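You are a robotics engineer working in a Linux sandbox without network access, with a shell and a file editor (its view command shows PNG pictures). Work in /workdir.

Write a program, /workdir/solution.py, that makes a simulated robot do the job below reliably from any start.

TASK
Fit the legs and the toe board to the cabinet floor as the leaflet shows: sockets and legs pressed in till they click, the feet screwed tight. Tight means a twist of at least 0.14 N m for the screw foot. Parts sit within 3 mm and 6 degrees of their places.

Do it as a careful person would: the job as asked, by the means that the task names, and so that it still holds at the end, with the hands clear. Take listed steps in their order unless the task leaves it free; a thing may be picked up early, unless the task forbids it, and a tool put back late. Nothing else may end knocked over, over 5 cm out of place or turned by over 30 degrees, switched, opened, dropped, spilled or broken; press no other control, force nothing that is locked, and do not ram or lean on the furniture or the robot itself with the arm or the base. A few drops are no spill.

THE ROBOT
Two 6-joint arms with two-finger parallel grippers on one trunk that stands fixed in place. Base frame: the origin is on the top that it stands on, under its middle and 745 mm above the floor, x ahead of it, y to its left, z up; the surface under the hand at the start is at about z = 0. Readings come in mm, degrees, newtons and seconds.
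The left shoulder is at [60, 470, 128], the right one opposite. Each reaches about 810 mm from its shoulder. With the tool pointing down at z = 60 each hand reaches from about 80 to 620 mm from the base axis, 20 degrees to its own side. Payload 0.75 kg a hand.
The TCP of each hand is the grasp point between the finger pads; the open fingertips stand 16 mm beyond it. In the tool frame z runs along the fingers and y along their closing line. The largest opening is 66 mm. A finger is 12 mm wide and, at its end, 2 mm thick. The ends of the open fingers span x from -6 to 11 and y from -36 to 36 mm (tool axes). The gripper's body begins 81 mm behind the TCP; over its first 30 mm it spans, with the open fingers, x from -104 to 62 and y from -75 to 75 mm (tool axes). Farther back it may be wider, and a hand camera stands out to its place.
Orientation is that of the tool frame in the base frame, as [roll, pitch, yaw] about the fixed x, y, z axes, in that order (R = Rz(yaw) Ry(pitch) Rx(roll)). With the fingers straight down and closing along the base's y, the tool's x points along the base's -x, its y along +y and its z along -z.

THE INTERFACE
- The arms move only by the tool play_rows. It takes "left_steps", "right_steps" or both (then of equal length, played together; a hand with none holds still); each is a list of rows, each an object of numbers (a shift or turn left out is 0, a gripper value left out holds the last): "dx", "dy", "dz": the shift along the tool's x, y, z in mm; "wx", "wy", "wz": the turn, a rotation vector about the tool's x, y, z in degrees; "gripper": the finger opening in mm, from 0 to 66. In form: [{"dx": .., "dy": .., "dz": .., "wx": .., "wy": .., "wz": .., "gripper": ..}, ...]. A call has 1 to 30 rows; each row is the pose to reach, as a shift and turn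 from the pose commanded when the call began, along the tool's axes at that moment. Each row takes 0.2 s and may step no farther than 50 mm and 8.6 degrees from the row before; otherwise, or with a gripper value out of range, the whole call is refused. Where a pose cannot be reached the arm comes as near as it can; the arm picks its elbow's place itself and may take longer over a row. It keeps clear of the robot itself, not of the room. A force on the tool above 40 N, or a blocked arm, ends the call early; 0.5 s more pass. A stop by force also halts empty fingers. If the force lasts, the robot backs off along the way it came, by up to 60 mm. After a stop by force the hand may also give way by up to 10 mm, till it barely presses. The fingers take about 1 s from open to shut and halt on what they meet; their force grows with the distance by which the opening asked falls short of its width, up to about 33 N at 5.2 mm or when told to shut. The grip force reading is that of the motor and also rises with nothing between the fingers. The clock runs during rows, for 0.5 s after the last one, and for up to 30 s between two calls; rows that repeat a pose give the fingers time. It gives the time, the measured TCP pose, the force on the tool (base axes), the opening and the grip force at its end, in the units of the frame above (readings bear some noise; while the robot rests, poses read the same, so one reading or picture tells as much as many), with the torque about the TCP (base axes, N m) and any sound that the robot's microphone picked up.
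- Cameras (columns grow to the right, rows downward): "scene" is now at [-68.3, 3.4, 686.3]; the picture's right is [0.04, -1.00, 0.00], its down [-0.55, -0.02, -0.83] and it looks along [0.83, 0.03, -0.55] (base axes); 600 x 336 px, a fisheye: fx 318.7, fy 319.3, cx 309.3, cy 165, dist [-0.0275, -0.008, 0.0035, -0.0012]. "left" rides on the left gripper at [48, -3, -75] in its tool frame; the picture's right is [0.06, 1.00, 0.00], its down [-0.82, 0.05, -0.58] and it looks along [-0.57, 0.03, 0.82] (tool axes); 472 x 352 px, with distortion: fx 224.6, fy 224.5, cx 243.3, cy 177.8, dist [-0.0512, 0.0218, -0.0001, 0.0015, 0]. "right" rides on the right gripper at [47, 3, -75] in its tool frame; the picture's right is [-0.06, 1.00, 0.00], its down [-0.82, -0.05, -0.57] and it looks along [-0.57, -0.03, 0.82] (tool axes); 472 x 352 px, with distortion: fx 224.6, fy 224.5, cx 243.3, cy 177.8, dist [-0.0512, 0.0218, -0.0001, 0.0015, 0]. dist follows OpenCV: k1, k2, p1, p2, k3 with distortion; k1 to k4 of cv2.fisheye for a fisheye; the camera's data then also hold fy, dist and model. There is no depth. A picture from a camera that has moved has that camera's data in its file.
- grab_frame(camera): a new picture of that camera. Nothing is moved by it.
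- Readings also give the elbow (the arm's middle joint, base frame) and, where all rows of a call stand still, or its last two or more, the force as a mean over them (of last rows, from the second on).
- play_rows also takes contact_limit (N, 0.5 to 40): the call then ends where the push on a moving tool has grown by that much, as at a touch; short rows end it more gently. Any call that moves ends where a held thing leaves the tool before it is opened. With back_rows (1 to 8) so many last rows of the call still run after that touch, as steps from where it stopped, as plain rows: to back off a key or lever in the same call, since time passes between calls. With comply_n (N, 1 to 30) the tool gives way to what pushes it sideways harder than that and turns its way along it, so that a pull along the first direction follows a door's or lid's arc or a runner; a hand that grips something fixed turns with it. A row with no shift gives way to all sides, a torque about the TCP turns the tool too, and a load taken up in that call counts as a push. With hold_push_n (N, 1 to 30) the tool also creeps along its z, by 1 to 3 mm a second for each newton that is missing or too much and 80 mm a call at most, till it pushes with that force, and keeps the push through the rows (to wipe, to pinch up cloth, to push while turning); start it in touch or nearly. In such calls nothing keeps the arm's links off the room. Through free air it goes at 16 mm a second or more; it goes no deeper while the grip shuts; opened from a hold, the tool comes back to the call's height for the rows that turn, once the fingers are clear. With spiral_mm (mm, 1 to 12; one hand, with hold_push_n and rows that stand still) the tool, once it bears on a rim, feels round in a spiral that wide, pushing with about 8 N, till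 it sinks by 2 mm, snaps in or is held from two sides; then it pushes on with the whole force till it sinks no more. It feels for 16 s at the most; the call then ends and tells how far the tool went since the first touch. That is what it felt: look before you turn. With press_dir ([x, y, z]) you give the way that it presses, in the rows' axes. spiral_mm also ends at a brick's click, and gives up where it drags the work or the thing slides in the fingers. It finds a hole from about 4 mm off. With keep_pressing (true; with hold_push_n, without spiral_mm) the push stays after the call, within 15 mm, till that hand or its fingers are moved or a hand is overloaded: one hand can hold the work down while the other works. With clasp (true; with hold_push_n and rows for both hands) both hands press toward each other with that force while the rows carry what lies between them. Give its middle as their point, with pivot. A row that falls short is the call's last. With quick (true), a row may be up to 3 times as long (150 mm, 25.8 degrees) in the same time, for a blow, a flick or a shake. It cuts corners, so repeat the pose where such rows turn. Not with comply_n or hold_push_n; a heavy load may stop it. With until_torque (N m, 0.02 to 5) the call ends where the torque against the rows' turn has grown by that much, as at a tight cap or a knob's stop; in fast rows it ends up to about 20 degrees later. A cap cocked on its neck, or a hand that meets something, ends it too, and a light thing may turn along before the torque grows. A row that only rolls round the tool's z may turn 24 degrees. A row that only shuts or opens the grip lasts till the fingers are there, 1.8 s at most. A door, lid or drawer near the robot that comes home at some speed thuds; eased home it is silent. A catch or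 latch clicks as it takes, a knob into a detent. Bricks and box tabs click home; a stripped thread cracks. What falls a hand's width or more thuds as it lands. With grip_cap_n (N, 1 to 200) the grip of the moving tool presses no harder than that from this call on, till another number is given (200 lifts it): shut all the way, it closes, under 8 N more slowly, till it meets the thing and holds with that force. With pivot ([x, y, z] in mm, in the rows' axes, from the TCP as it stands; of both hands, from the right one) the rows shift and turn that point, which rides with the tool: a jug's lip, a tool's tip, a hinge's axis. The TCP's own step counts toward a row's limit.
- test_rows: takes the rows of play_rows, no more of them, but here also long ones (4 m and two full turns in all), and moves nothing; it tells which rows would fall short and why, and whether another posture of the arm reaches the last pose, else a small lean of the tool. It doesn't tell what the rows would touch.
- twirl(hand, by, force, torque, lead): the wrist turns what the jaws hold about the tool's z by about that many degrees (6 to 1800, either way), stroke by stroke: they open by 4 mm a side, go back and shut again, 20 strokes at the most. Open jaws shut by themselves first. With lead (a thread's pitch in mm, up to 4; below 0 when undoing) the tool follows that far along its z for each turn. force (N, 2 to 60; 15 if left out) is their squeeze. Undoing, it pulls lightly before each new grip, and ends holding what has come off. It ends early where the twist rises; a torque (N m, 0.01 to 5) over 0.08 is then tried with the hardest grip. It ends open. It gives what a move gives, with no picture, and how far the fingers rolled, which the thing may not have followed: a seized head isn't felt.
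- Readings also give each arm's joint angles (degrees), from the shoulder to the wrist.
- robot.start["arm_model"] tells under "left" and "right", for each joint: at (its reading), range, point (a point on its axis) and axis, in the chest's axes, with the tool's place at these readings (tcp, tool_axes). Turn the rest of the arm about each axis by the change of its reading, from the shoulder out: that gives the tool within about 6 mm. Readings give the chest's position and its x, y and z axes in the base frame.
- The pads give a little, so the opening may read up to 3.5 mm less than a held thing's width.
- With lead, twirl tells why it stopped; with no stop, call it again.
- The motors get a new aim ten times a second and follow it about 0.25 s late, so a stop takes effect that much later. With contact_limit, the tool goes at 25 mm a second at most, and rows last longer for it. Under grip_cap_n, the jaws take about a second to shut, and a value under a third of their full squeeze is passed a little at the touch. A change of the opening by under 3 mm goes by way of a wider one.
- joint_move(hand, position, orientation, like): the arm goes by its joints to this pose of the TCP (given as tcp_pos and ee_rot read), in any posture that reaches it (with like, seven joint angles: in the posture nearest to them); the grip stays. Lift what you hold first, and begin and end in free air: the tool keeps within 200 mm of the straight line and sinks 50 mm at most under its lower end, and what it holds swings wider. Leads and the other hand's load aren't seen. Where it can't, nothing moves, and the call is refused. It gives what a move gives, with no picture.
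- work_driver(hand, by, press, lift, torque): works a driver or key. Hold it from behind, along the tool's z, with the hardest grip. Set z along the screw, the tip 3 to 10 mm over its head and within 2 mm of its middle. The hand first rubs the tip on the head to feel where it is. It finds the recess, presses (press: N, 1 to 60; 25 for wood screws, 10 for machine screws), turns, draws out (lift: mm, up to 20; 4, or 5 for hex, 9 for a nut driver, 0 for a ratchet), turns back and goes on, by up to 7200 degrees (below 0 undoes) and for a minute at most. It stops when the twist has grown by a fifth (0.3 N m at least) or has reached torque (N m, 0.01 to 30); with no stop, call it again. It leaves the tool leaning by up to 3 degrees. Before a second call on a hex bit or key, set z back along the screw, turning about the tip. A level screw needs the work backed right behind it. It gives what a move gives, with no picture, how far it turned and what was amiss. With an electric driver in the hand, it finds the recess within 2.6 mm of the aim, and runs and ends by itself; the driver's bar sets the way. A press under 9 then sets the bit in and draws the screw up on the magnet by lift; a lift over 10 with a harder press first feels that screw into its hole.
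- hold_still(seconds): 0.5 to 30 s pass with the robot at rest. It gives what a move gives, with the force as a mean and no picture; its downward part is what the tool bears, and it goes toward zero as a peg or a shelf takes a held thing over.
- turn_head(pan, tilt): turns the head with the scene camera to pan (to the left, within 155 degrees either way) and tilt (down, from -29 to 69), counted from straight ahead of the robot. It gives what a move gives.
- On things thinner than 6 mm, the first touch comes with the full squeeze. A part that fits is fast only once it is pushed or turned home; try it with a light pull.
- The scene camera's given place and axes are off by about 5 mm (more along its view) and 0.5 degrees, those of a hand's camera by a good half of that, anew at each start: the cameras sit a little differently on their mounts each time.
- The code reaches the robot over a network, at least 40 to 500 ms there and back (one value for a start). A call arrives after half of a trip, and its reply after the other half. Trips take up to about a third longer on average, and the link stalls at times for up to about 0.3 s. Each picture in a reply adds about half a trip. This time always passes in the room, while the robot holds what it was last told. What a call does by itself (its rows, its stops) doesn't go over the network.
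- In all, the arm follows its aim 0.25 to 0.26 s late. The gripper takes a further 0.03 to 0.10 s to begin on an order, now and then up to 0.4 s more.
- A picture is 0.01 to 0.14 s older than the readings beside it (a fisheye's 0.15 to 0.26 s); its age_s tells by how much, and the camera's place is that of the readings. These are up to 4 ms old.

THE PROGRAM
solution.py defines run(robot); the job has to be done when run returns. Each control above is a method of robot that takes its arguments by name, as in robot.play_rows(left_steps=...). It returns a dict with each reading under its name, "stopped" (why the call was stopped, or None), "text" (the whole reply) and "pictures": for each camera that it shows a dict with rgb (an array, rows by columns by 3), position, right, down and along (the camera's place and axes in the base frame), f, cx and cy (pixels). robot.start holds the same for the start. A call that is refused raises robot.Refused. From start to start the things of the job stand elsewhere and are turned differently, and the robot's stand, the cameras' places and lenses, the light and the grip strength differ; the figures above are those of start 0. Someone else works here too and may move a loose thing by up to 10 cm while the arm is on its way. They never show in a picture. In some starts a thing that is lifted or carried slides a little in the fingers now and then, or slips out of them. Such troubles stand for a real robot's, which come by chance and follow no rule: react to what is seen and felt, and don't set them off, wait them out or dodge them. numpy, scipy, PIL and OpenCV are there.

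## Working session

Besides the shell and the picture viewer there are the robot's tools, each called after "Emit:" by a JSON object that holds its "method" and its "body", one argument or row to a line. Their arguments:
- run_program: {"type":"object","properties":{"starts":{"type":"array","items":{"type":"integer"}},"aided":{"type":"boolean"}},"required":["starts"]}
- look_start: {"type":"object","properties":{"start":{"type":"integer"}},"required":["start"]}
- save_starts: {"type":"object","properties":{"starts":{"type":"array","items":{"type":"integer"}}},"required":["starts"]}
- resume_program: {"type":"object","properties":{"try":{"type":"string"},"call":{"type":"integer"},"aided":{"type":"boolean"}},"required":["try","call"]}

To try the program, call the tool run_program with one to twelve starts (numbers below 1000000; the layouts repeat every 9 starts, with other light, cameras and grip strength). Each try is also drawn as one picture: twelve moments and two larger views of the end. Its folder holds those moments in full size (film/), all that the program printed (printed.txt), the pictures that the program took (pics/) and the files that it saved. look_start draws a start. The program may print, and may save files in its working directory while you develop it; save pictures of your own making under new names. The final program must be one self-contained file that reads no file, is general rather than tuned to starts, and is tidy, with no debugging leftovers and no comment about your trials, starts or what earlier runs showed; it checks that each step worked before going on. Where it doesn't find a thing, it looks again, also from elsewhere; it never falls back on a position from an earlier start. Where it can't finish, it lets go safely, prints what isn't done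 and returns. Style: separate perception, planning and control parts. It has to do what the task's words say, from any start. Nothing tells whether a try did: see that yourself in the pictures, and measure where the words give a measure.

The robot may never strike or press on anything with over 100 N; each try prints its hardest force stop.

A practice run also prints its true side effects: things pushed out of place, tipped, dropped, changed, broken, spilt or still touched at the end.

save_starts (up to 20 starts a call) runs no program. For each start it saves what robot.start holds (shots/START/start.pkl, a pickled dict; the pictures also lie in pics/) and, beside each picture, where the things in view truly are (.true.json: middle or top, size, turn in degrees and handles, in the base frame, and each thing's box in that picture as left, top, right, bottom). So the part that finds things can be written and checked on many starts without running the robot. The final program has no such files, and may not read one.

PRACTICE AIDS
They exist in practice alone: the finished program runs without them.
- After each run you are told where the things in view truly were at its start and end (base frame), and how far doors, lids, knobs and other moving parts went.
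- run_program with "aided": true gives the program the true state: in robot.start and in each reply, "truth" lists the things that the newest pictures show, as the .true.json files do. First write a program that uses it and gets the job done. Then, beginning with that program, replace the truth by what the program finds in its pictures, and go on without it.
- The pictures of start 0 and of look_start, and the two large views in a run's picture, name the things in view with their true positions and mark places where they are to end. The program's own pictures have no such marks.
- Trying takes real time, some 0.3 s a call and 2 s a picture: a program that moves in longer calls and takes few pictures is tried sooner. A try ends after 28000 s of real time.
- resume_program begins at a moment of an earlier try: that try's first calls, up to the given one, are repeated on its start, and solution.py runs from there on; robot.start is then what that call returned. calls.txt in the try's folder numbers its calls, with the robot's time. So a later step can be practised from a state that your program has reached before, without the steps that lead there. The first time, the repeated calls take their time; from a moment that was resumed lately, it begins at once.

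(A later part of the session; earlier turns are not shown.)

```bash
cd /workdir; wc -l src/*.py; cat src/h_arm.py
```

```text
    95 src/a_geom.py
   188 src/b_shapes.py
   228 src/c_view.py
    96 src/d_kit.py
   253 src/e_search.py
   117 src/f_kin.py
   447 src/g_plan.py
   213 src/h_arm.py
   469 src/i_skills.py
   103 src/j_job.py
  2209 total


# ======================================================================================
# Control: one arm
# ======================================================================================

EMPTY = 4.0  # shut fingers that read less hold nothing


class Arm:
    """Moves an arm to true poses. aim holds the commanded joint angles, which lead the read ones (q) by sag and friction.

    load is the part in the fingers, hold its pose in the tool's frame, and spread their opening when last open.
    """

    SAG = np.radians([0.22, 0.2, 0.22, 0.9, 0.45, 5.0])  # per N m
    PLAY = np.radians([0.085, 0.115, 0.1, 0.13, 0.18, 0.08])
    PLAY_UNDER_LOAD = np.radians([0, 0.1, 0.08, 0, 0, 0])  # per N m

    def __init__(self, robot, hand):
        self.robot, self.hand = robot, hand
        self.chain = Chain(robot.start, hand)
        self.signs = np.ones(6) if hand == "left" else np.array([-1, 1, 1, -1, 1, -1])
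        self.load, self.hold, self.sounds, self.popped = None, None, [], False
        self.take(robot.start)
        self.aim, self.in_step = self.q.copy(), False
        self.bias, self.heading = np.zeros((2, 6)), np.zeros(6, int)
        self.camera = View(robot.start["pictures"][hand])
        self.read_mount = self.mount = self.camera.T = inverse(self.read_pose) @ self.camera.T
        mask_fingers(self.camera, self.mount, OPEN)
        self.seen_at, self.spread = None, OPEN

    @property
    def T(self):
        return self.chain.tool(self.q)

    def take(self, reply):
        hand = self.hand
        self.opening, self.stopped = reply[hand + "_grip_width"], reply.get("stopped")
        self.force, self.moment = np.array(reply[hand + "_wrist_force"]), np.array(reply[hand + "_moment"])
        angles = Rotation.from_euler("xyz", reply[hand + "_ee_rot"], degrees=True)
        self.read_pose = pose(reply[hand + "_tcp_pos"], angles.as_matrix())
        self.q = self.sharpened(self.signs * np.radians(reply[hand + "_joint angles"])[JOINTS], self.read_pose)
        if reply.get("heard"):
            self.sounds.append(str(reply["heard"]))
            self.popped |= self.heard("pop")
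        if self.load is not None:
            self.load.T = self.T @ self.hold

    def twist(self):
        """The torque about the upright through the pads, in N m; the joints' friction is in it."""
        return (self.moment - np.cross(self.T[:3, :3] @ PAD, self.force) / 1000)[2]

    def heard(self, *words):
        return any(word in sound for word in words for sound in self.sounds)

    def sharpened(self, q, T):
        """The rounded joint readings q, brought into line with the read pose T."""
        now, J = self.chain.jacobian(q)
        J = J * LEVER[:, None]
        return q + np.linalg.solve(J.T @ J + 900 * np.eye(6), J.T @ (gap(T, now) * LEVER))

    def lag(self, q, heading):
        """Reading minus command for joints that come to rest at q; heading is 1 for those that rose and 0 for those that fell."""
        load = self.chain.weight_torques(q)
        play = self.PLAY + self.PLAY_UNDER_LOAD * np.abs(load)
        return self.SAG * load + (1 - 2 * heading) * play + (1 - heading) * self.bias[0] + heading * self.bias[1]

    def yielding(self, q, force):
        """How much the commands must lead the readings for the tool to push with a force."""
        return self.SAG * (self.chain.jacobian(q)[1][:3].T @ force) / 1000

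    def paced(self, aims):
        """The commands, with more between them wherever a row would be too long."""
        rows, waiting = [self.aim], list(aims)[::-1]
        while waiting:
            step = gap(self.chain.links(waiting[-1])[0], self.chain.links(rows[-1])[0])
            if np.linalg.norm(step[:3]) > 46 or np.linalg.norm(step[3:]) > math.radians(8.3):
                waiting.append((rows[-1] + waiting[-1]) / 2)
            else:
                rows.append(waiting.pop())
        return rows[1:]

    def send(self, aims, grip=None):
        """Plays commanded joint angles as rows. A stop is a trouble, as is a load that is gone."""
        aims, self.spread = self.paced(aims), grip or self.spread
        for first in range(0, len(aims), 30):
            origin, rows = inverse(self.chain.links(self.aim)[0]), []
            for aim in aims[first:first + 30]:
                step = origin @ self.chain.links(aim)[0]
                values = np.r_[step[:3, 3], np.degrees(rot_log(step[:3, :3]))].round(4).tolist()
                rows.append(dict(zip(("dx", "dy", "dz", "wx", "wy", "wz"), values)))
                if grip is not None:
                    rows[-1]["gripper"] = float(grip)
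            try:
                self.take(self.robot.play_rows(**{self.hand + "_steps": rows}))
            except self.robot.Refused as refusal:
                self.in_step = False
                raise Trouble(f"the {self.hand} arm refused a move: {refusal}") from None
            self.aim = aims[first + len(rows) - 1].copy()
            if self.stopped:
                self.aim, self.in_step = self.q.copy(), False
                raise Trouble(f"the {self.hand} arm {self.stopped}")
            if self.load is not None and self.opening < EMPTY:
                raise Trouble(f"the {self.load.kind} has slipped out of the {self.hand} hand")

    def ease_to(self, aim, rows=3):
        self.send([*np.linspace(self.aim, aim, rows + 1)[1:], aim])

    def follow(self, path, grip=None, rest=1, force=None):
        """Takes the joints through the readings in path, pushing with a force. In free air it learns how they lag."""
        aims, expected = [self.aim], self.q
        for q in path:
            moving = np.abs(q - expected) > 3e-4
            self.heading = np.where(moving, q > expected, self.heading).astype(int)
            aim = q - self.lag(q, self.heading)
            aims.append(np.where(moving, aim, aims[-1]) if force is None else aim + self.yielding(q, force))
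            expected = np.where(moving, q, expected)
        far = np.abs(path[-1] - self.q) > 0.02
        self.send(aims[1:] + aims[-1:] * rest, grip)
        if force is None and rest and self.in_step:
            self.bias[self.heading, np.arange(6)] += 0.15 * far * np.clip(self.q - path[-1], -0.01, 0.01)

    def postures(self, poses):
        path = self.chain.solve(np.array(poses))
        if not np.isfinite(path).all():
            raise Trouble(f"the {self.hand} arm cannot reach {poses[-1][:3, 3].round()}")
        return path

    def line(self, start, goal, stride):
        twist = gap(goal, start)
        count = 1 + int(max(np.linalg.norm(twist[:3]), 230 * np.linalg.norm(twist[3:])) / stride)
        return list(self.postures([nudged(start, twist * (i + 1) / count) for i in range(count)]))

    def glide(self, goal, stride=10.0, rest=1):
        self.follow(self.line(self.T, goal, stride), rest=rest)

    def settle(self, goal, across, height, point=PAD, tries=4):
        """Corrects the arm till a point of the tool is near enough to where it is at the goal."""
        for _ in range(tries):
            miss = apply(goal, point) - apply(self.T, point)
            if np.hypot(*miss[:2]) < across and abs(miss[2]) < height:
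                break
            if miss[2] > height:
                above = shifted(goal, 7 * UP)
                self.follow(self.line(self.T, above, 6) + self.line(above, shifted(goal, 0.5 * UP), 3))
            else:
                miss[2] *= miss[2] < -height / 2
                J = self.chain.jacobian(self.q)[1]
                self.ease_to(self.aim + np.linalg.solve(J.T @ (J * LEVER[:, None] ** 2) + 400 * np.eye(6), J[:3].T @ miss), 1)

    def bear(self, goal, push, rows=3):
        """Commands the tool down to the goal, and beyond by as much as makes it push with so many newtons."""
        q, deeper = self.postures([goal, shifted(goal, -5 * UP)])
        self.heading = (deeper > q).astype(int)
        lag = self.lag(q, self.heading)
        lag[[0, 3, 5]] = (self.SAG * self.chain.weight_torques(q))[[0, 3, 5]]
        self.ease_to(q - lag + self.yielding(q, -push * UP), rows)

    def wrench(self, path, push):
        """Builds up a push down and moves the joints as in path from where they are, with the shoulder bearing down all the way."""
        heading = (path[-1] > path[0]).astype(float)
        heading[[1, 2, 4]] = 1, 0.5, 0.5
        path = path - path[0] + self.q
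        rows = [(path[0], share * push) for share in (0, 1 / 3, 2 / 3)] + [(q, push) for q in (*path, path[-1])]
        self.send([q - self.lag(q, heading) + self.yielding(q, -force * UP) for q, force in rows])

    def relax(self):
        """Takes all push off the tool."""
        self.ease_to(self.q - self.SAG * self.chain.weight_torques(self.q))

    def shut(self):
        self.send([self.aim] * 2, 0)

    def open(self):
        self.load = None
        self.send([self.aim] * 2, self.spread)

    def resync(self):
        """In free air, commands the pose where the arm rests, so that the command is known again after a stop."""
        T, like = self.chain.links(self.q)[0], np.insert(np.degrees(self.q * self.signs), 2, 0.0)
        angles = Rotation.from_matrix(T[:3, :3]).as_euler("xyz", degrees=True)
        self.aim = self.q.copy()
        try:
            self.take(self.robot.joint_move(hand=self.hand, position=T[:3, 3].tolist(), orientation=angles.tolist(),
                                            like=like.tolist()))
            self.in_step = not self.stopped
        except self.robot.Refused:
            self.in_step = False

    def picture(self):
        """A picture of the hand camera, placed where the kinematics put it."""
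        view = View(self.robot.grab_frame(camera=self.hand)["pictures"][self.hand])
        self.q = self.sharpened(self.q, view.T @ inverse(self.read_mount))
        view.T = self.T @ self.mount
        mask_fingers(view, self.mount, self.opening)
        return view

    def set_mount(self, mount):
        """Takes a better mount of the camera, and keeps the camera where it was known to be."""
        tip = self.chain.ends()[1] @ self.mount @ inverse(mount)
        self.chain.errors[6:12], self.mount = gap(tip, np.eye(4)), mount

    def look(self, scene, free=(), draws=1000):
        """Fits a new picture to the landmarks and the free things. A good fit also corrects the kinematics."""
        view, T = self.picture(), self.T
        self.chain.drift(1e3 if self.seen_at is None else np.linalg.norm(gap(T, self.seen_at) * LEVER))
        self.seen_at = T
        wanted = scene.landmarks() + list(free)
        fit = Fit(view, scene.things(), self.chain.tool_cov(self.q), free, wanted, T[:3, 3]).solve(draws)
        if fit.support() > 0.4:
            self.chain.learn(self.q, view.T @ inverse(self.mount), fit.cov[:6, :6])
        return fit
```

```bash
cd /workdir; cat src/i_skills.py
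```

```text
# ======================================================================================
# Control: moving about and looking
# ======================================================================================

EASEL_AREA = ((100, -500), (400, 500))
LOOSENESS = {"socket": spread(0.6, (1, 1, 0)), "leg": spread(0.6, (1.2, 1.2, 0)), "clip": spread(0.8, (1, 1, 2)),
             "foot": spread(0.8, (0.8, 0.8, 0)), "board": spread((0.8, 2, 0.4), (0.1, 0.5, 0.5))}


class Scout:
    """Moves the arms through free air, and keeps the scene up to date with the cameras."""

    def __init__(self, robot):
        self.robot, self.scene, self.parked, self.searches = robot, Scene(), set(), 0
        self.arms = {hand: Arm(robot, hand) for hand in ("right", "left")}
        self.planner = Planner(self.scene, {hand: arm.chain for hand, arm in self.arms.items()},
                               {hand: arm.camera for hand, arm in self.arms.items()})

    # ----- free moves -----

    def go(self, arm, goal, opening=None, lowest=0.0):
        if not arm.in_step:
            arm.resync()
        load = [] if arm.load is None else [apply(arm.hold, arm.load.shape.skin)]
        width = arm.opening if opening is None else max(opening, arm.opening)
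        path = self.planner.route(arm.hand, arm.q, goal, width, self.scene.things(arm.load), load, lowest)
        self.parked.discard(arm.hand)
        last = np.linspace(path[-2] if len(path) > 1 else arm.q, path[-1], 3)[1:]
        arm.follow([*path[:-1], *last], opening, rest=2)

    def park(self, arm, lowest=0.0):
        if arm.hand not in self.parked:
            azimuth = math.radians(15) * np.sign(arm.chain.shoulder[1])
            point = arm.chain.shoulder * [1, 1, 0] + rot_z(azimuth) @ [340, 0, 240]
            self.go(arm, leaning(point, azimuth, math.radians(15)), lowest=lowest)
            self.parked.add(arm.hand)

    def use(self, hand):
        """The arm of that hand, with the other one out of its way."""
        for other in self.arms.values():
            if other.hand != hand:
                self.park(other)
        return self.arms[hand]

    # ----- looking with the head -----

    def head_view(self, pan, tilt):
        self.robot.turn_head(pan=float(pan), tilt=float(np.clip(tilt, -29, 69)))
        self.robot.hold_still(seconds=0.5)
        view = View(self.robot.grab_frame(camera="scene")["pictures"]["scene"])
        for arm in self.arms.values():
            middles, radii = arm_balls(arm.chain, arm.q, arm.opening)
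            view.hide(np.vstack([middles, arm.chain.shoulder - 60 * UP]), np.r_[radii + 20, 120])
        return view

    def glance(self, pan=0.0, tilt=0.0):
        """Finds the easel in a head picture and drops the loose parts that are gone. Gives a finder for the picture."""
        scene = self.scene
        toward = scene.frame[:3, 3] - self.robot.start["pictures"]["scene"]["position"]
        view = self.head_view(math.degrees(math.atan2(toward[1], toward[0])) + pan,
                              math.degrees(math.atan2(-toward[2], np.hypot(*toward[:2]))) + 7 + tilt)
        Fit(view, scene.things(), np.diag(spread(10, 0.8) ** 2), wanted=scene.landmarks()).solve(2000)
        finder = Finder(view, scene.jig, list(scene.fitted.values()))
        scene.easels = finder.find({"easel": 1}, EASEL_AREA, [(easel.kind, easel.T) for easel in scene.easels]) or scene.easels
        scene.parts = list(scene.fitted.values()) + finder.confirmed(scene.loose())
        return finder

    def survey(self):
        """Finds the jig, the leaflet's easel and the parts that stand as supplied."""
        scene = self.scene
        for arm in self.arms.values():
            self.park(arm, lowest=310)
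        views = (self.head_view(pan, tilt) for tilt in (55, 40) for pan in (0, 30, -30))
        frame = next((T for T in map(find_panel, views) if T is not None), None)
        if frame is None:
            raise Trouble("the panel is not to be seen")
        scene.jig = jig_at(frame)
        for pan, tilt in ((0, 0), (12, 6), (-12, -6)):
            if scene.missing() or not any(easel.support > 0.6 for easel in scene.easels):
                finder = self.glance(pan, tilt)
                scene.parts += finder.find(scene.missing(), scene.work_area())

    def take_stock(self):
        """Checks the loose things from the head, and searches with the hands for those that are missing."""
        scene = self.scene
        for arm in self.arms.values():
            self.park(arm, lowest=170)
        finder = self.glance()
        spare = {kind: count + 1 for kind, count in scene.missing().items()}
        hints = finder.find(spare, scene.work_area(), scene.vacancies())
        scene.parts += [hint for hint in hints if hint.kind == "board" and hint.support > 0.6][:1]
        places = [hint.middle for hint in hints if hint not in scene.parts] + scene.hiding_places()
        queue, doubtful = [(place, self.searches) for place in places], []
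        while queue and scene.missing():
            place, side = queue.pop(0)
            for part in self.examine(place, side):
                if part.support > SURE:
                    scene.admit(part)
                elif part.support > SEEN:
                    doubtful.append(part)
                    if side == self.searches:
                        queue.insert(0, (part.middle, side + 1))
        for part in sorted(doubtful, key=lambda part: -part.support):
            scene.admit(part)
        self.searches += 1

    # ----- looking with a hand -----

    def calibrate(self, hand):
        """Shows the hand camera the jig from several sides, to learn where the fingers truly are."""
        arm, side = self.use(hand), np.sign(self.arms[hand].chain.shoulder[1])
        tour = [((-100, 230, 170), -15, 0), ((-80, 140, 140), 45, 8), ((10, 150, 130), -30, 32), ((-40, 50, 110), 10, 42),
                ((-60, 260, 150), 20, 15), ((40, 230, 140), 0, 30), ((-90, 180, 150), -40, 5)]
        views = []
        for point, azimuth, tilt in tour:
            point = apply(self.scene.frame, np.multiply(point, [1, side, 1]))
            azimuth = math.atan2(*(point - arm.chain.shoulder)[1::-1]) + side * math.radians(azimuth)
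            goal = leaning(point, azimuth, math.radians(tilt))
            if len(views) < 4 and np.isfinite(effort(arm.chain, goal[None], OPEN, self.scene.things())[0]):
                self.go(arm, goal, OPEN, lowest=0 if views else 220)
                fit = arm.look(self.scene, draws=4000)
                if fit.support() > 0.4:
                    views.append((fit.view, arm.opening))
                    arm.set_mount(fit_mount(views, arm.read_mount))
        if len(views) < 3:
            raise Trouble(f"the {hand} hand's camera does not recognise the jig")

    def examine(self, place, side):
        """Looks closely round a place, from the side with that number. Gives what looks like a missing part."""
        scene = self.scene
        ring = place + np.array([rot_z(angle) @ (40 * AHEAD + 10 * UP) for angle in np.arange(0, 6.2, 0.5)])
        views = self.planner.viewpoints(ring, idle=self.parked)[:3]
        if not views:
            return []
        hand, tool = views[side % len(views)]
        self.go(self.use(hand), tool, OPEN, lowest=130)
        finder = Finder(self.arms[hand].look(scene).view, scene.jig, scene.easels + scene.parts)
        found = finder.find(scene.missing(), (place[:2] - 100, place[:2] + 100), scene.vacancies())
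        for part in found:
            unsettle(finder.view, finder.things, part)
            part.doubt = spread(2.5, 3)
        return found

    def spot(self, arm, part, doubt=None, starts=()):
        """Refits a part that the fingers do not hold, if need be from other starts. Tells whether it was seen."""
        before, part.doubt = part.T, part.doubt if doubt is None else doubt
        second_opinion(arm.look(self.scene, [part], 1500), part, (2.5 * part.doubt, [before, *starts]))
        if part.support > SEEN:
            part.doubt = np.minimum(part.doubt, spread(1.5, 2))
        else:
            part.T = before
        return part.support > SEEN

    def expect(self, arm, part, doubt=None):
        """Refits a part. One that is loose and is not seen is given up for lost."""
        if not self.spot(arm, part, doubt) and part in self.scene.loose():
            self.scene.forget(part)
            raise Trouble(f"the {part.kind} is not to be seen at {part.p.round()}")

    def inspect(self, arm, hosts=()):
        """Refits the part in the fingers, together with those it is to go into. Tells whether it was seen."""
        part = arm.load
        part.T, part.doubt = arm.T @ arm.hold, spread(1.5, 2.5)
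        for host in hosts:
            host.doubt = LOOSENESS[host.kind]
        fit = arm.look(self.scene, [part, *hosts])
        sunk = [shifted(arm.T @ arm.hold, -depth * UP) for depth in range(4, HANDLING[part.kind].slide + 1, 4)]
        swung = [arm.T @ turned(arm.hold, rot(angle * LEFT), PAD) for angle in np.arange(-0.6, 0.7, 0.2)]
        second_opinion(fit, part, (spread(2, 2.5), sunk), (spread(4, 5), swung + sunk[1::2]))
        if part.support > SEEN:
            arm.hold = inverse(arm.T) @ part.T
        return part.support > SEEN

    def regard(self, part):
        """Goes where a hand camera has a good view of a fitted part, and refits it."""
        before, sightings = part.T, []
        dragged = [before @ pose(R=rot_z(-turn)) for turn in np.arange(0.25, 6.1, 0.25) if part.kind == "clip"]
        for hand, tool in self.planner.viewpoints(part.skin, part, self.parked)[:3]:
            self.go(self.use(hand), tool, OPEN)
            part.T = before
            self.spot(self.arms[hand], part, LOOSENESS[part.kind] * 2, dragged)
            sightings.append((part.support - 0.1 * abs(turn_to(part, before)), part.T))
            if sightings[-1][0] > 0.5:
                break
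        support, part.T = max(sightings, key=lambda sighting: sighting[0], default=(0, before))
        if support <= SEEN:
            part.T = before
            raise Trouble(f"the {part.kind} is not to be seen in its place")


# ======================================================================================
# Control: carrying, putting in and screwing
# ======================================================================================

CLICKING, CLICKS = ("socket", "leg"), ("snap", "click")
MOST_TRIM = 4.0                    # mm by which a pressing hand is steered sideways
FOOT_WIDTH = 46.0
OVER_FOOT = 22.0                   # mm by which open fingers rise to be clear of a foot
SPINNING, TIGHTENING = 4.0, 16.0   # N down on a foot; with the harder push its leg turns along only at 0.2 N m or more
OVERTURN = np.radians([130, 260])  # the least and the most by which a foot is turned beyond its thread's expected end
FELT = 0.06                        # N m; the joints' friction hides the rest of a tight foot's twist


class Worker(Scout):
    """The skills of the hands. Each checks its outcome and raises Trouble if that is wrong."""

    # ----- taking and letting go -----

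    def take_hold(self, move):
        """Goes over a part, finds it and grips it. Gives the arm."""
        arm, part, handling = self.use(move.hand), move.part, HANDLING[move.part.kind]
        for _ in range(3):
            expected = part.p.copy()
            self.go(arm, shifted(part.T @ move.grasp.T, handling.rise * UP), move.grasp.opening)
            self.expect(arm, part)
            if np.linalg.norm(part.p - expected) < 7:
                break
        goal = part.T @ move.grasp.T
        arm.glide(shifted(goal, 2 * UP))
        arm.settle(goal, 1.3, 1.8)
        hold = inverse(arm.T) @ part.T
        arm.shut()
        if arm.opening < EMPTY:
            raise Trouble(f"the fingers missed the {part.kind}")
        hold[1, 3] -= apply(hold @ move.grasp.T, PAD)[1]
        arm.load, arm.hold, arm.sounds = part, hold, []
        return arm

    def pick(self, move):
        arm = self.take_hold(move)
        arm.glide(shifted(arm.T, HANDLING[move.part.kind].rise * UP), 8, rest=0)
        return arm

    def release(self, arm):
        rise = HANDLING[arm.load.kind].rise
        arm.relax()
        T = arm.T
        arm.open()
        arm.glide(shifted(T, rise * UP), rest=2)

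    def placing(self, arm, target):
        """The tool's pose with the held part at the target. The part may sit so askew that the hand has no room there."""
        goal = target @ inverse(arm.hold)
        if clearance(*arm_balls(arm.chain, arm.postures([goal])[0], arm.opening), self.scene.things(arm.load)) < -1:
            raise Trouble(f"the {arm.load.kind} sits askew in the fingers")
        return goal

    def put_down(self, arm, target):
        """Sets the held part on a flat top."""
        part = arm.load
        self.go(arm, shifted(target, HANDLING[part.kind].slide * UP) @ inverse(arm.hold))
        self.inspect(arm)
        goal = self.placing(arm, target)
        arm.glide(shifted(goal, 4 * UP), 5)
        arm.bear(shifted(goal, -1.0 * UP), 1.0, 4)
        if part.p[2] > target[2, 3] + 1.5:
            arm.bear(shifted(goal, -2.0 * UP), 3.0)
        rest = shifted(target, (part.p - target[:3, 3]) * [1, 1, 0])
        self.release(arm)
        part.T = settled(part.kind, rest)
        self.expect(arm, part, resting_doubt(part.kind, part.T, 3))

    def free_hand(self, arm):
        """Sets down what a hand still holds, and draws the hand up, open."""
        part = arm.load
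        if part is not None and arm.opening < EMPTY:
            self.scene.forget(part)
        elif part in self.scene.free() and not arm.heard(*CLICKS):
            with contextlib.suppress(Trouble):
                arm.glide(shifted(arm.T, 15 * UP))
            with contextlib.suppress(Trouble):
                self.put_down(arm, self.planner.resting_place(arm.hand, part, Grasp(inverse(arm.hold), arm.spread)))
            if arm.load is not None:
                depth = next((d for d in range(0, 400, 2) if clearance(part.skin - d * UP, 0, self.scene.things(part)) < 2), 0)
                with contextlib.suppress(Trouble):
                    arm.glide(shifted(arm.T, -depth * UP), 6)
                self.scene.forget(part)
        if arm.opening < arm.spread - 3:
            arm.load = None
            arm.relax()
            arm.open()
        with contextlib.suppress(Trouble):
            arm.glide(shifted(arm.T, 35 * UP))

    def free_hands(self):
        for arm in self.arms.values():
            if arm.hand not in self.parked:
                self.free_hand(arm)

    # ----- putting in -----

    def hover(self, arm, T, hosts):
        self.go(arm, T @ inverse(arm.hold))
        if not self.inspect(arm, hosts):
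            raise Trouble(f"the {arm.load.kind} is not to be seen in the fingers")

    def feel_in(self, arm, target, hosts):
        """Brings the held part over its seat and lowers it, a little to each side in turn, till it enters."""
        part, handling = arm.load, HANDLING[arm.load.kind]
        toward = rot_z(math.atan2(*(target[:3, 3] - arm.chain.shoulder)[1::-1]))
        for attempt, offset in enumerate([(0, 0)] * 3 + [(1.5, 0), (-1.5, 0), (0, 1.5), (0, -1.5), (2.8, 0), (-2.8, 0)]):
            if attempt in (0, 2, 5):
                self.hover(arm, shifted(target, (handling.entry + handling.slide) * UP), hosts)
            goal = self.placing(arm, shifted(lined_up(target, hosts), toward @ [*offset, 0]))
            ready = shifted(goal, (handling.entry + 3) * UP)
            arm.glide(ready, 5)
            arm.settle(ready, 0.9, 2.0, apply(arm.hold, handling.tip * UP))
            arm.bear(shifted(goal, (handling.entry - 6) * UP), 2, 4)
            if part.p[2] - target[2, 3] < handling.entry - 1.8 or arm.heard(*CLICKS):
                return
            arm.glide(shifted(ready, 6 * UP), 5, rest=0)
        raise Trouble(f"the {part.kind} does not go in")

    def slide_in(self, arm, target, hosts):
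        """Sets the board on the channels' low outer walls and slides it to the high inner ones, where it drops in."""
        part, entry, slide = arm.load, HANDLING["board"].entry, HANDLING["board"].slide

        def at(across, height):
            return shifted(lined_up(target, hosts), self.scene.frame[:3, :3] @ [across, 0, entry + height]) @ inverse(arm.hold)

        for inward in (4, 5.5, 3, 7):
            self.hover(arm, at(-4, slide) @ arm.hold, hosts)
            arm.glide(at(-4, 6), 5)
            arm.settle(at(-4, 6), 1.5, 3.0, arm.hold[:3, 3])
            arm.bear(at(-4, -1), 1)
            corners = [at(-4, -3), at(inward, -4), at(inward - 1, -11), at(0, -16)]
            arm.follow([q for a, b in zip(corners, corners[1:]) for q in arm.line(a, b, 2)], force=np.zeros(3))
            if part.p[2] - target[2, 3] < entry - 5:
                return
            arm.glide(at(-2, slide), 5)
        raise Trouble("the board does not go in")

    def steer(self, arm, target):
        """Turns and shifts a held part that has entered its seat till it is right over the target."""
        start = arm.T @ arm.hold
        twist = gap(target, start) * [1, 1, 0, 1, 1, 1]
        count = 2 + int(np.linalg.norm(twist[3:]) / 0.08)
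        poses = [nudged(start, twist * (i + 1) / count) @ inverse(arm.hold) for i in range(count)]
        arm.follow(arm.postures(poses), force=np.zeros(3))

    def press(self, arm, goal):
        """Presses the held part down, harder and harder till it clicks. Tells whether it did."""
        trim = np.zeros(3)
        for push in (3, 8, 14, 20, 26, 31, 34):
            if arm.heard(*CLICKS):
                break
            arm.bear(shifted(goal, trim), push)
            trim -= (apply(arm.T, PAD) - apply(goal, PAD)) * [0.8, 0.8, 0]
            trim *= MOST_TRIM / max(np.linalg.norm(trim), MOST_TRIM)
        return arm.heard(*CLICKS)

    def lower(self, arm, goal):
        """Slides the held part down to the goal."""
        trim, depth = np.zeros(3), max((arm.T - goal)[2, 3], 0)
        for height in np.linspace(depth, 0, 2 + int(depth / 14))[1:]:
            arm.bear(shifted(goal, trim + height * UP), 1.0)
            trim -= (apply(arm.T, PAD) - apply(goal, PAD)) * [0.5, 0.5, 0]
        for push in (3, 6, 12):
            if (arm.T - goal)[2, 3] > 2.5:
                arm.bear(shifted(goal, trim), push)

    def bring_home(self, arm, target, hole):
        """Pushes a held part that has entered its seat to the target, lets go and looks at it."""
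        part, scene, goal = arm.load, self.scene, target @ inverse(arm.hold)
        if part.kind not in CLICKING:
            self.lower(arm, goal)
        elif self.press(arm, goal):
            scene.fitted[part.kind, hole], arm.hold = part, inverse(arm.T) @ target
        self.release(arm)
        part.T = pose((*target[:2, 3], max(target[2, 3], part.p[2] - 2)), target[:3, :3])
        self.expect(arm, part, spread(1.5, (1.5, 1.5, 0 if part.kind in ROUND else 4)))
        if part in scene.loose() and part.p[2] - target[2, 3] > (1.8 if part.kind in CLICKING else 3):
            raise Trouble(f"the {part.kind} stands too high")
        scene.fitted[part.kind, hole] = part

    def put_in(self, arm, target, hole):
        kind = arm.load.kind
        hosts = self.scene.hosts(kind, hole)
        if kind == "board":
            self.slide_in(arm, target, hosts)
            target = lined_up(target, hosts)
        else:
            self.feel_in(arm, target, hosts)
        self.bring_home(arm, target, hole)

    def reseat(self, part, seat, hole):
        """Grips a part that has entered its seat, and brings it home."""
        move = self.planner.nudge(part, seat)
        arm = self.take_hold(move)
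        self.steer(arm, move.target)
        self.bring_home(arm, move.target, hole)

    # ----- screwing -----

    def sweep(self, arm, centre, tilt, start, end, sink=0.0, force=None):
        """Swings the tool round an upright axis through the centre, so slowly that the heavy joints keep up."""
        shares = np.linspace(0, 1, 100)
        path = arm.postures([leaning(centre - sink * share * UP, start + (end - start) * share, tilt) for share in shares])
        pace = np.abs(np.diff(path[:, :3], axis=0)).max(1) / math.radians(4.0 if force is None else 2.0)
        rows = np.cumsum(np.r_[0, np.maximum(pace, abs(end - start) * shares[1] / math.radians(7.8))])
        count = math.ceil(rows[-1] + 1e-6)
        arm.follow(path[np.searchsorted(rows, np.r_[1:count, count - 0.3, count] * rows[-1] / count - 1e-9)], force=force)

    def grip_foot(self, arm, T):
        arm.settle(T, 2.0, 2.5, tries=3)
        arm.shut()
        if abs(arm.opening - FOOT_WIDTH) > 5:
            raise Trouble(f"the fingers shut to {arm.opening:.0f} mm on the foot")

    def spin(self, arm, centre, tilt, start, end, angle):
        """Turns the foot by an angle in long strokes under a light push, down to the centre. The tool begins and ends at end."""
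        while angle > 0.2:
            span, here = min(start - end, angle), centre + PITCH * angle / (2 * math.pi) * UP
            self.sweep(arm, here, tilt, end, end + span)
            self.grip_foot(arm, leaning(here, end + span, tilt))
            self.sweep(arm, here, tilt, end + span, end, PITCH * span / (2 * math.pi), -SPINNING * UP)
            arm.relax()
            arm.open()
            angle -= span

    def wrench(self, arm, path, gripping=True):
        """One short stroke under a hard push, or the same motion with open fingers, and back. Gives the twist at its end."""
        if gripping:
            self.grip_foot(arm, arm.chain.tool(path[0]))
        arm.wrench(path, TIGHTENING * gripping)
        twist = arm.twist()
        if gripping:
            arm.relax()
            arm.open()
        arm.follow(path[::-1])
        return twist

    def tighten(self, arm, centre, angle):
        """Turns the foot by an angle and on, in short strokes, till its twist is felt twice running. Tells whether it was felt."""
        path, felt = short_stroke(arm.chain, centre), []
        self.go(arm, shifted(arm.chain.tool(path[0]), OVER_FOOT * UP))
        arm.glide(arm.chain.tool(path[0]), 6)
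        slack = np.mean([self.wrench(arm, path, False) for _ in range(2)])
        while angle > -OVERTURN[int(felt[-2:] != [True, True])]:
            felt.append(bool(self.wrench(arm, path) > slack + FELT))
            angle -= np.ptp(SHORT_STROKE)
        arm.glide(shifted(arm.T, OVER_FOOT * UP), rest=2)
        return any(felt[-3:])

    def screw(self, foot, seat):
        """Spins a foot down its thread and tightens it."""
        hand, tilt, start, end = self.planner.strokes(foot, seat)
        arm, handling = self.use(hand), HANDLING["foot"]
        down = shifted(seat, (TIGHT_SEAT - handling.seat) * UP)
        heights = [shifted(down, turns * PITCH * UP) for turns in range(4)]
        self.go(arm, leaning(apply(seat, (handling.pinch + OVER_FOOT) * UP), end + 0.35, tilt), handling.opening)
        if not self.spot(arm, foot, spread(2, (1.5, 1.5, 0)), heights):
            self.scene.forget(foot)
            raise Trouble("the foot is not to be seen on its leg")
        turns, centre = max(foot.p[2] - down[2, 3], 0) / PITCH, apply(down, handling.pinch * UP)
        left, last_bit = (2 * math.pi * TURNS, 0.4) if turns > TURNS - 0.5 else (2 * math.pi * turns, 2.0)
        arm.glide(leaning(centre + PITCH * turns * UP, end + 0.35, tilt), 6)
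        self.sweep(arm, centre + PITCH * turns * UP, tilt, end + 0.35, end)
        self.spin(arm, centre, tilt, start, end, left - last_bit)
        self.sweep(arm, centre, tilt, end, end + 0.35)
        arm.glide(shifted(arm.T, OVER_FOOT * UP))
        foot.T = down
        tight = self.tighten(arm, centre, min(left, last_bit))
        if not self.spot(arm, foot, spread(2, (1.5, 1.5, 0)), heights) or foot.p[2] > down[2, 3] + 1.8:
            raise Trouble("the foot is not seen to be down on its leg")
        if not tight:
            raise Trouble("the foot is not felt to be tight")
```

```bash
cd /workdir; cat src/j_job.py; grep -n "SHORT_STROKE" -A22 src/g_plan.py | sed -n 1,70p; cat dev/t78.py; cat dev/t74.py; cat dev/t77.py
```

```text
# ======================================================================================
# The job, in the leaflet's order
# ======================================================================================

STEPS = ([("fit", kind, hole) for kind in ("socket", "leg", "clip") for hole in PLACES[kind]]
         + [("tighten", "foot", hole) for hole in PLACES["foot"]] + [("fit", "board", 0)]
         + [("align", kind, hole) for kind in ("foot", "board") for hole in PLACES[kind]])
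CORNERS = ("near left", "near right", "far left", "far right")
ATTEMPTS = 5
ALLOWED = (3.0, 6.0)  # mm and degrees that a part may be off its place
# How far off a part is left without a nudge: mm across the panel, along it and up, and degrees.
WANTED = {"clip": (2.2, 2.2, 2.2, 2.2), "foot": (1.6, 1.6, 2.2, 6.0), "board": (2.8, 1.4, 2.0, 6.0)}


class Job:
    def __init__(self, robot):
        self.worker = Worker(robot)
        self.scene, self.planner = self.worker.scene, self.worker.planner
        self.troubled = False

    def prepare(self):
        self.worker.survey()
        for hand in ("left", "right"):
            self.worker.calibrate(hand)
        if self.scene.missing():
            self.worker.take_stock()

    def fit(self, kind, hole):
        worker, scene = self.worker, self.scene
        seat = scene.seat(kind, hole)
        for _ in range(7):
            if (kind, hole) in scene.fitted:
                return
            entered = [part for part in scene.loose() if part.kind == kind and half_in(part, seat)]
            if entered:
                worker.reseat(entered[0], seat, hole)
            else:
                for near in NEAR_HOLES if kind == "board" else ():
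                    self.align("clip", near)
                move = self.planner.next_move(kind, seat)
                arm = worker.pick(move)
                if move.last:
                    worker.put_in(arm, move.target, hole)
                else:
                    worker.put_down(arm, move.target)
        raise Trouble(f"the {kind} does not get to its place")

    def tighten(self, kind, hole):
        self.fit(kind, hole)
        self.worker.screw(self.scene.fitted[kind, hole], self.scene.seat(kind, hole))

    def align(self, kind, hole):
        """Looks at a fitted part and shifts it till it sits well."""
        part, seat = self.scene.fitted[kind, hole], self.scene.seat(kind, hole)
        for tries_left in (3, 2, 1, 0):
            self.worker.regard(part)
            off = misplacement(part, seat)
            if (off < WANTED[kind]).all():
                return
            if tries_left:
                self.worker.reseat(part, seat, hole)
        if np.linalg.norm(off[:3]) > ALLOWED[0] or off[3] > ALLOWED[1]:
            raise Trouble(f"the {kind} is {np.linalg.norm(off[:3]):.1f} mm and {off[3]:.1f} degrees off its place")

    def attempt(self, step, *arguments):
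        """Does a step; after a trouble it frees the hands, takes stock and tries again. Tells whether it is done."""
        for _ in range(ATTEMPTS):
            try:
                if self.troubled:
                    self.worker.free_hands()
                    if arguments:
                        self.worker.take_stock()
                    self.troubled = False
                step(*arguments)
                return True
            except (Trouble, np.linalg.LinAlgError) as trouble:
                print(f"trouble: {trouble}")
                self.troubled = True
        return False

    def stand_clear(self):
        for arm in self.worker.arms.values():
            self.worker.park(arm)

    def run(self, steps=STEPS):
        undone = list(steps)
        if self.attempt(self.prepare):
            for verb, kind, hole in steps:
                if self.attempt(getattr(self, verb), kind, hole):
                    undone.remove((verb, kind, hole))
                elif (kind, hole) not in self.scene.fitted:
                    break
        self.attempt(self.stand_clear)
        faults = [f"{verb} the {kind}" + (f" at the {CORNERS[hole]}" if kind != "board" else "") for verb, kind, hole in undone]
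        if any(arm.popped for arm in self.worker.arms.values()):
            faults.append("a part was heard to pop out of its catch again")
        print("not done: " + "; ".join(faults) if faults else "done: sockets, legs, clips, feet and toe board are fitted")


def run(robot):
    Job(robot).run()
48:SHORT_STROKE = np.radians(np.linspace(7, -25, 9))  # azimuths of a tightening hand, from the line of its arm
49-NEAR_HOLES = (0, 1)
50-PLACES = {"socket": (2, 0, 3, 1), "leg": (3, 1, 2, 0), "clip": NEAR_HOLES, "foot": (3, 1, 2, 0), "board": (0,)}
51-WORK_AREA = ((-260, -560), (210, 530))  # round the panel, in its axes
52-# Where a part may be set down, in the panel's axes: to change hands, and to be turned over.
53-STOPOVERS = [(x, y, 0) for x, y in ((-70, 0), (-60, -35), (-60, 35), (-15, 0), (-5, -50), (-5, 50), (35, 0))]
54-CLEARINGS = [(-75, 0, 0), (-30, -25, 0), (-30, 25, 0), (20, 0, 0), (72, -262, -5), (-45, 212, MAT_TOP), (-125, -262, MAT_TOP)]
55-# A clip that is stood on its channel tips over onto its ring.
56-TIPPING = {"clip": turned(np.eye(4), attitude(RESTS["clip"][0]), np.array([-34, 0, -CHANNEL_DROP]))}
57-
58-
59-class Scene:
60-    """What is known to be where. fitted holds the parts that are in, by kind and hole; trace is where one was lost."""
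61-
62-    def __init__(self):
63-        self.jig, self.easels, self.parts, self.fitted, self.trace = [], [], [], {}, None
64-
65-    @property
66-    def frame(self):
67-        return self.jig[0].T
68-
69-    def things(self, *left_out):
70-        return [thing for thing in self.jig + self.easels + self.parts if thing not in left_out]
--
434:    fans = [chain.solve(np.array([leaning(centre, toward + azimuth, tilt) for tilt in tilts])) for azimuth in SHORT_STROKE]
435-    fans = [fan[np.isfinite(fan).all(1)] for fan in fans]
436-    fold = max(chain.bend + math.radians(30), *(fan[0, 2] for fan in fans))
437-    return np.array([[np.interp(fold, fan[:, 2], angles) for angles in fan.T] for fan in fans])
438-
439-
440-def spaced(chain, corners, stride):
441-    """Postures along straight joint moves between the corners, the tool about a stride from one to the next."""
442-    path = []
443-    for a, b in zip(corners, corners[1:]):
444-        step = gap(chain.tool(b), chain.tool(a))
445-        length = max(np.linalg.norm(step[:3]), 260 * np.linalg.norm(step[3:]), 150 * np.abs(b - a).max())
446-        path += list(np.linspace(a, b, 1 + math.ceil(length / stride - 0.01))[1:])
447-    return np.array(path or corners[-1:])
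import pickle,numpy as np,sys
np.set_printoptions(precision=2,suppress=True,linewidth=220)
D=pickle.load(open('/tmp/calls.pkl','rb'))
for d in D:
    if d['run'].endswith(sys.argv[1]) and int(sys.argv[2])<=d['n']<=int(sys.argv[3]):
        print(d['n'],len(d['aims'])-1,'p',d['p'].round(1),'w',d['w'],'F',d['F'],'q',np.degrees(d['q'][[1,2,4]]),'e',np.degrees(d['q']-d['aims'][-1]),d['heard'] or '')
exec(open('lib.py').read())
start=pickle.load(open('/workdir/shots/0/start.pkl','rb'))
out=[]
for run in sorted(glob.glob('../runs/'+sys.argv[1]+'*')):
    log=[l for l in pickle.load(open(run+'/log.pkl','rb')) if l[1]!='state']
    st=restore(Rec(type('R',(),{'start':start,'Refused':Exception})()),sorted(glob.glob(run+'/state_*'))[0])
    A=st.worker.arms; cmd={'left':None,'right':None}
    for h in A: A[h].chain.errors[:]=0
    for n,name,k,r in log:
        if name=='joint_move':
            cmd[k['hand']]=pose(k['position'],Rotation.from_euler('xyz',k['orientation'],degrees=True).as_matrix())
        if name!='play_rows': continue
        h='left' if 'left_steps' in k else 'right'; a=A[h]
        if r.get('stopped'): cmd[h]=None
        if cmd[h] is None: continue
        Ts=np.array([cmd[h]]+[cmd[h]@pose([w['dx'],w['dy'],w['dz']],rot(np.radians([w['wx'],w['wy'],w['wz']]))) for w in k[h+'_steps']])
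        aims=a.chain.solve(Ts); cmd[h]=Ts[-1]; a.load=None; a.take(r)
        out.append(dict(run=run[-12:],n=n,h=h,aims=aims,q=a.q.copy(),F=a.force,M=a.moment,w=a.opening,heard=r.get('heard'),J=a.chain.jacobian(a.q)[1],g=a.chain.weight_torques(a.q),p=apply(a.chain.links(a.q)[0],PAD)))
pickle.dump(out,open('/tmp/calls.pkl','wb')); print(len(out))
import re,glob,sys
for f in sorted(glob.glob(f'/workdir/runs/{sys.argv[1]}*/trace.txt')):
    o=''
    for l in open(f):
        m=re.search(r'tighten ==== foot (\d)',l)
        if m:
            if o: print(o)
            o=f[-13:-10]+' h'+m[1]
        m=re.search(r'wrench> \[(\d+), \d+\] grip (\d) twist (\S+) .*?(foot-leg (\S+) .*)?$',l)
        if m: o+=(f' t{m[1]} ({m[3]})' if m[2]=='0' and '(' not in o else f'({m[3]})' if m[2]=='0' else f' {m[3]}')+(f'@{m[5]}' if m[5] and (m[2]=='1') else '')+('POP' if 'pop' in l else '')
        m=re.search(r'FURTHER.*-> .*foot-leg (\S+)',l)
        if m: o+=' => '+m[1]
        if '!!' in l: o+=' !!'+l.split('!!')[1].strip()[:70]
    print(o)
```

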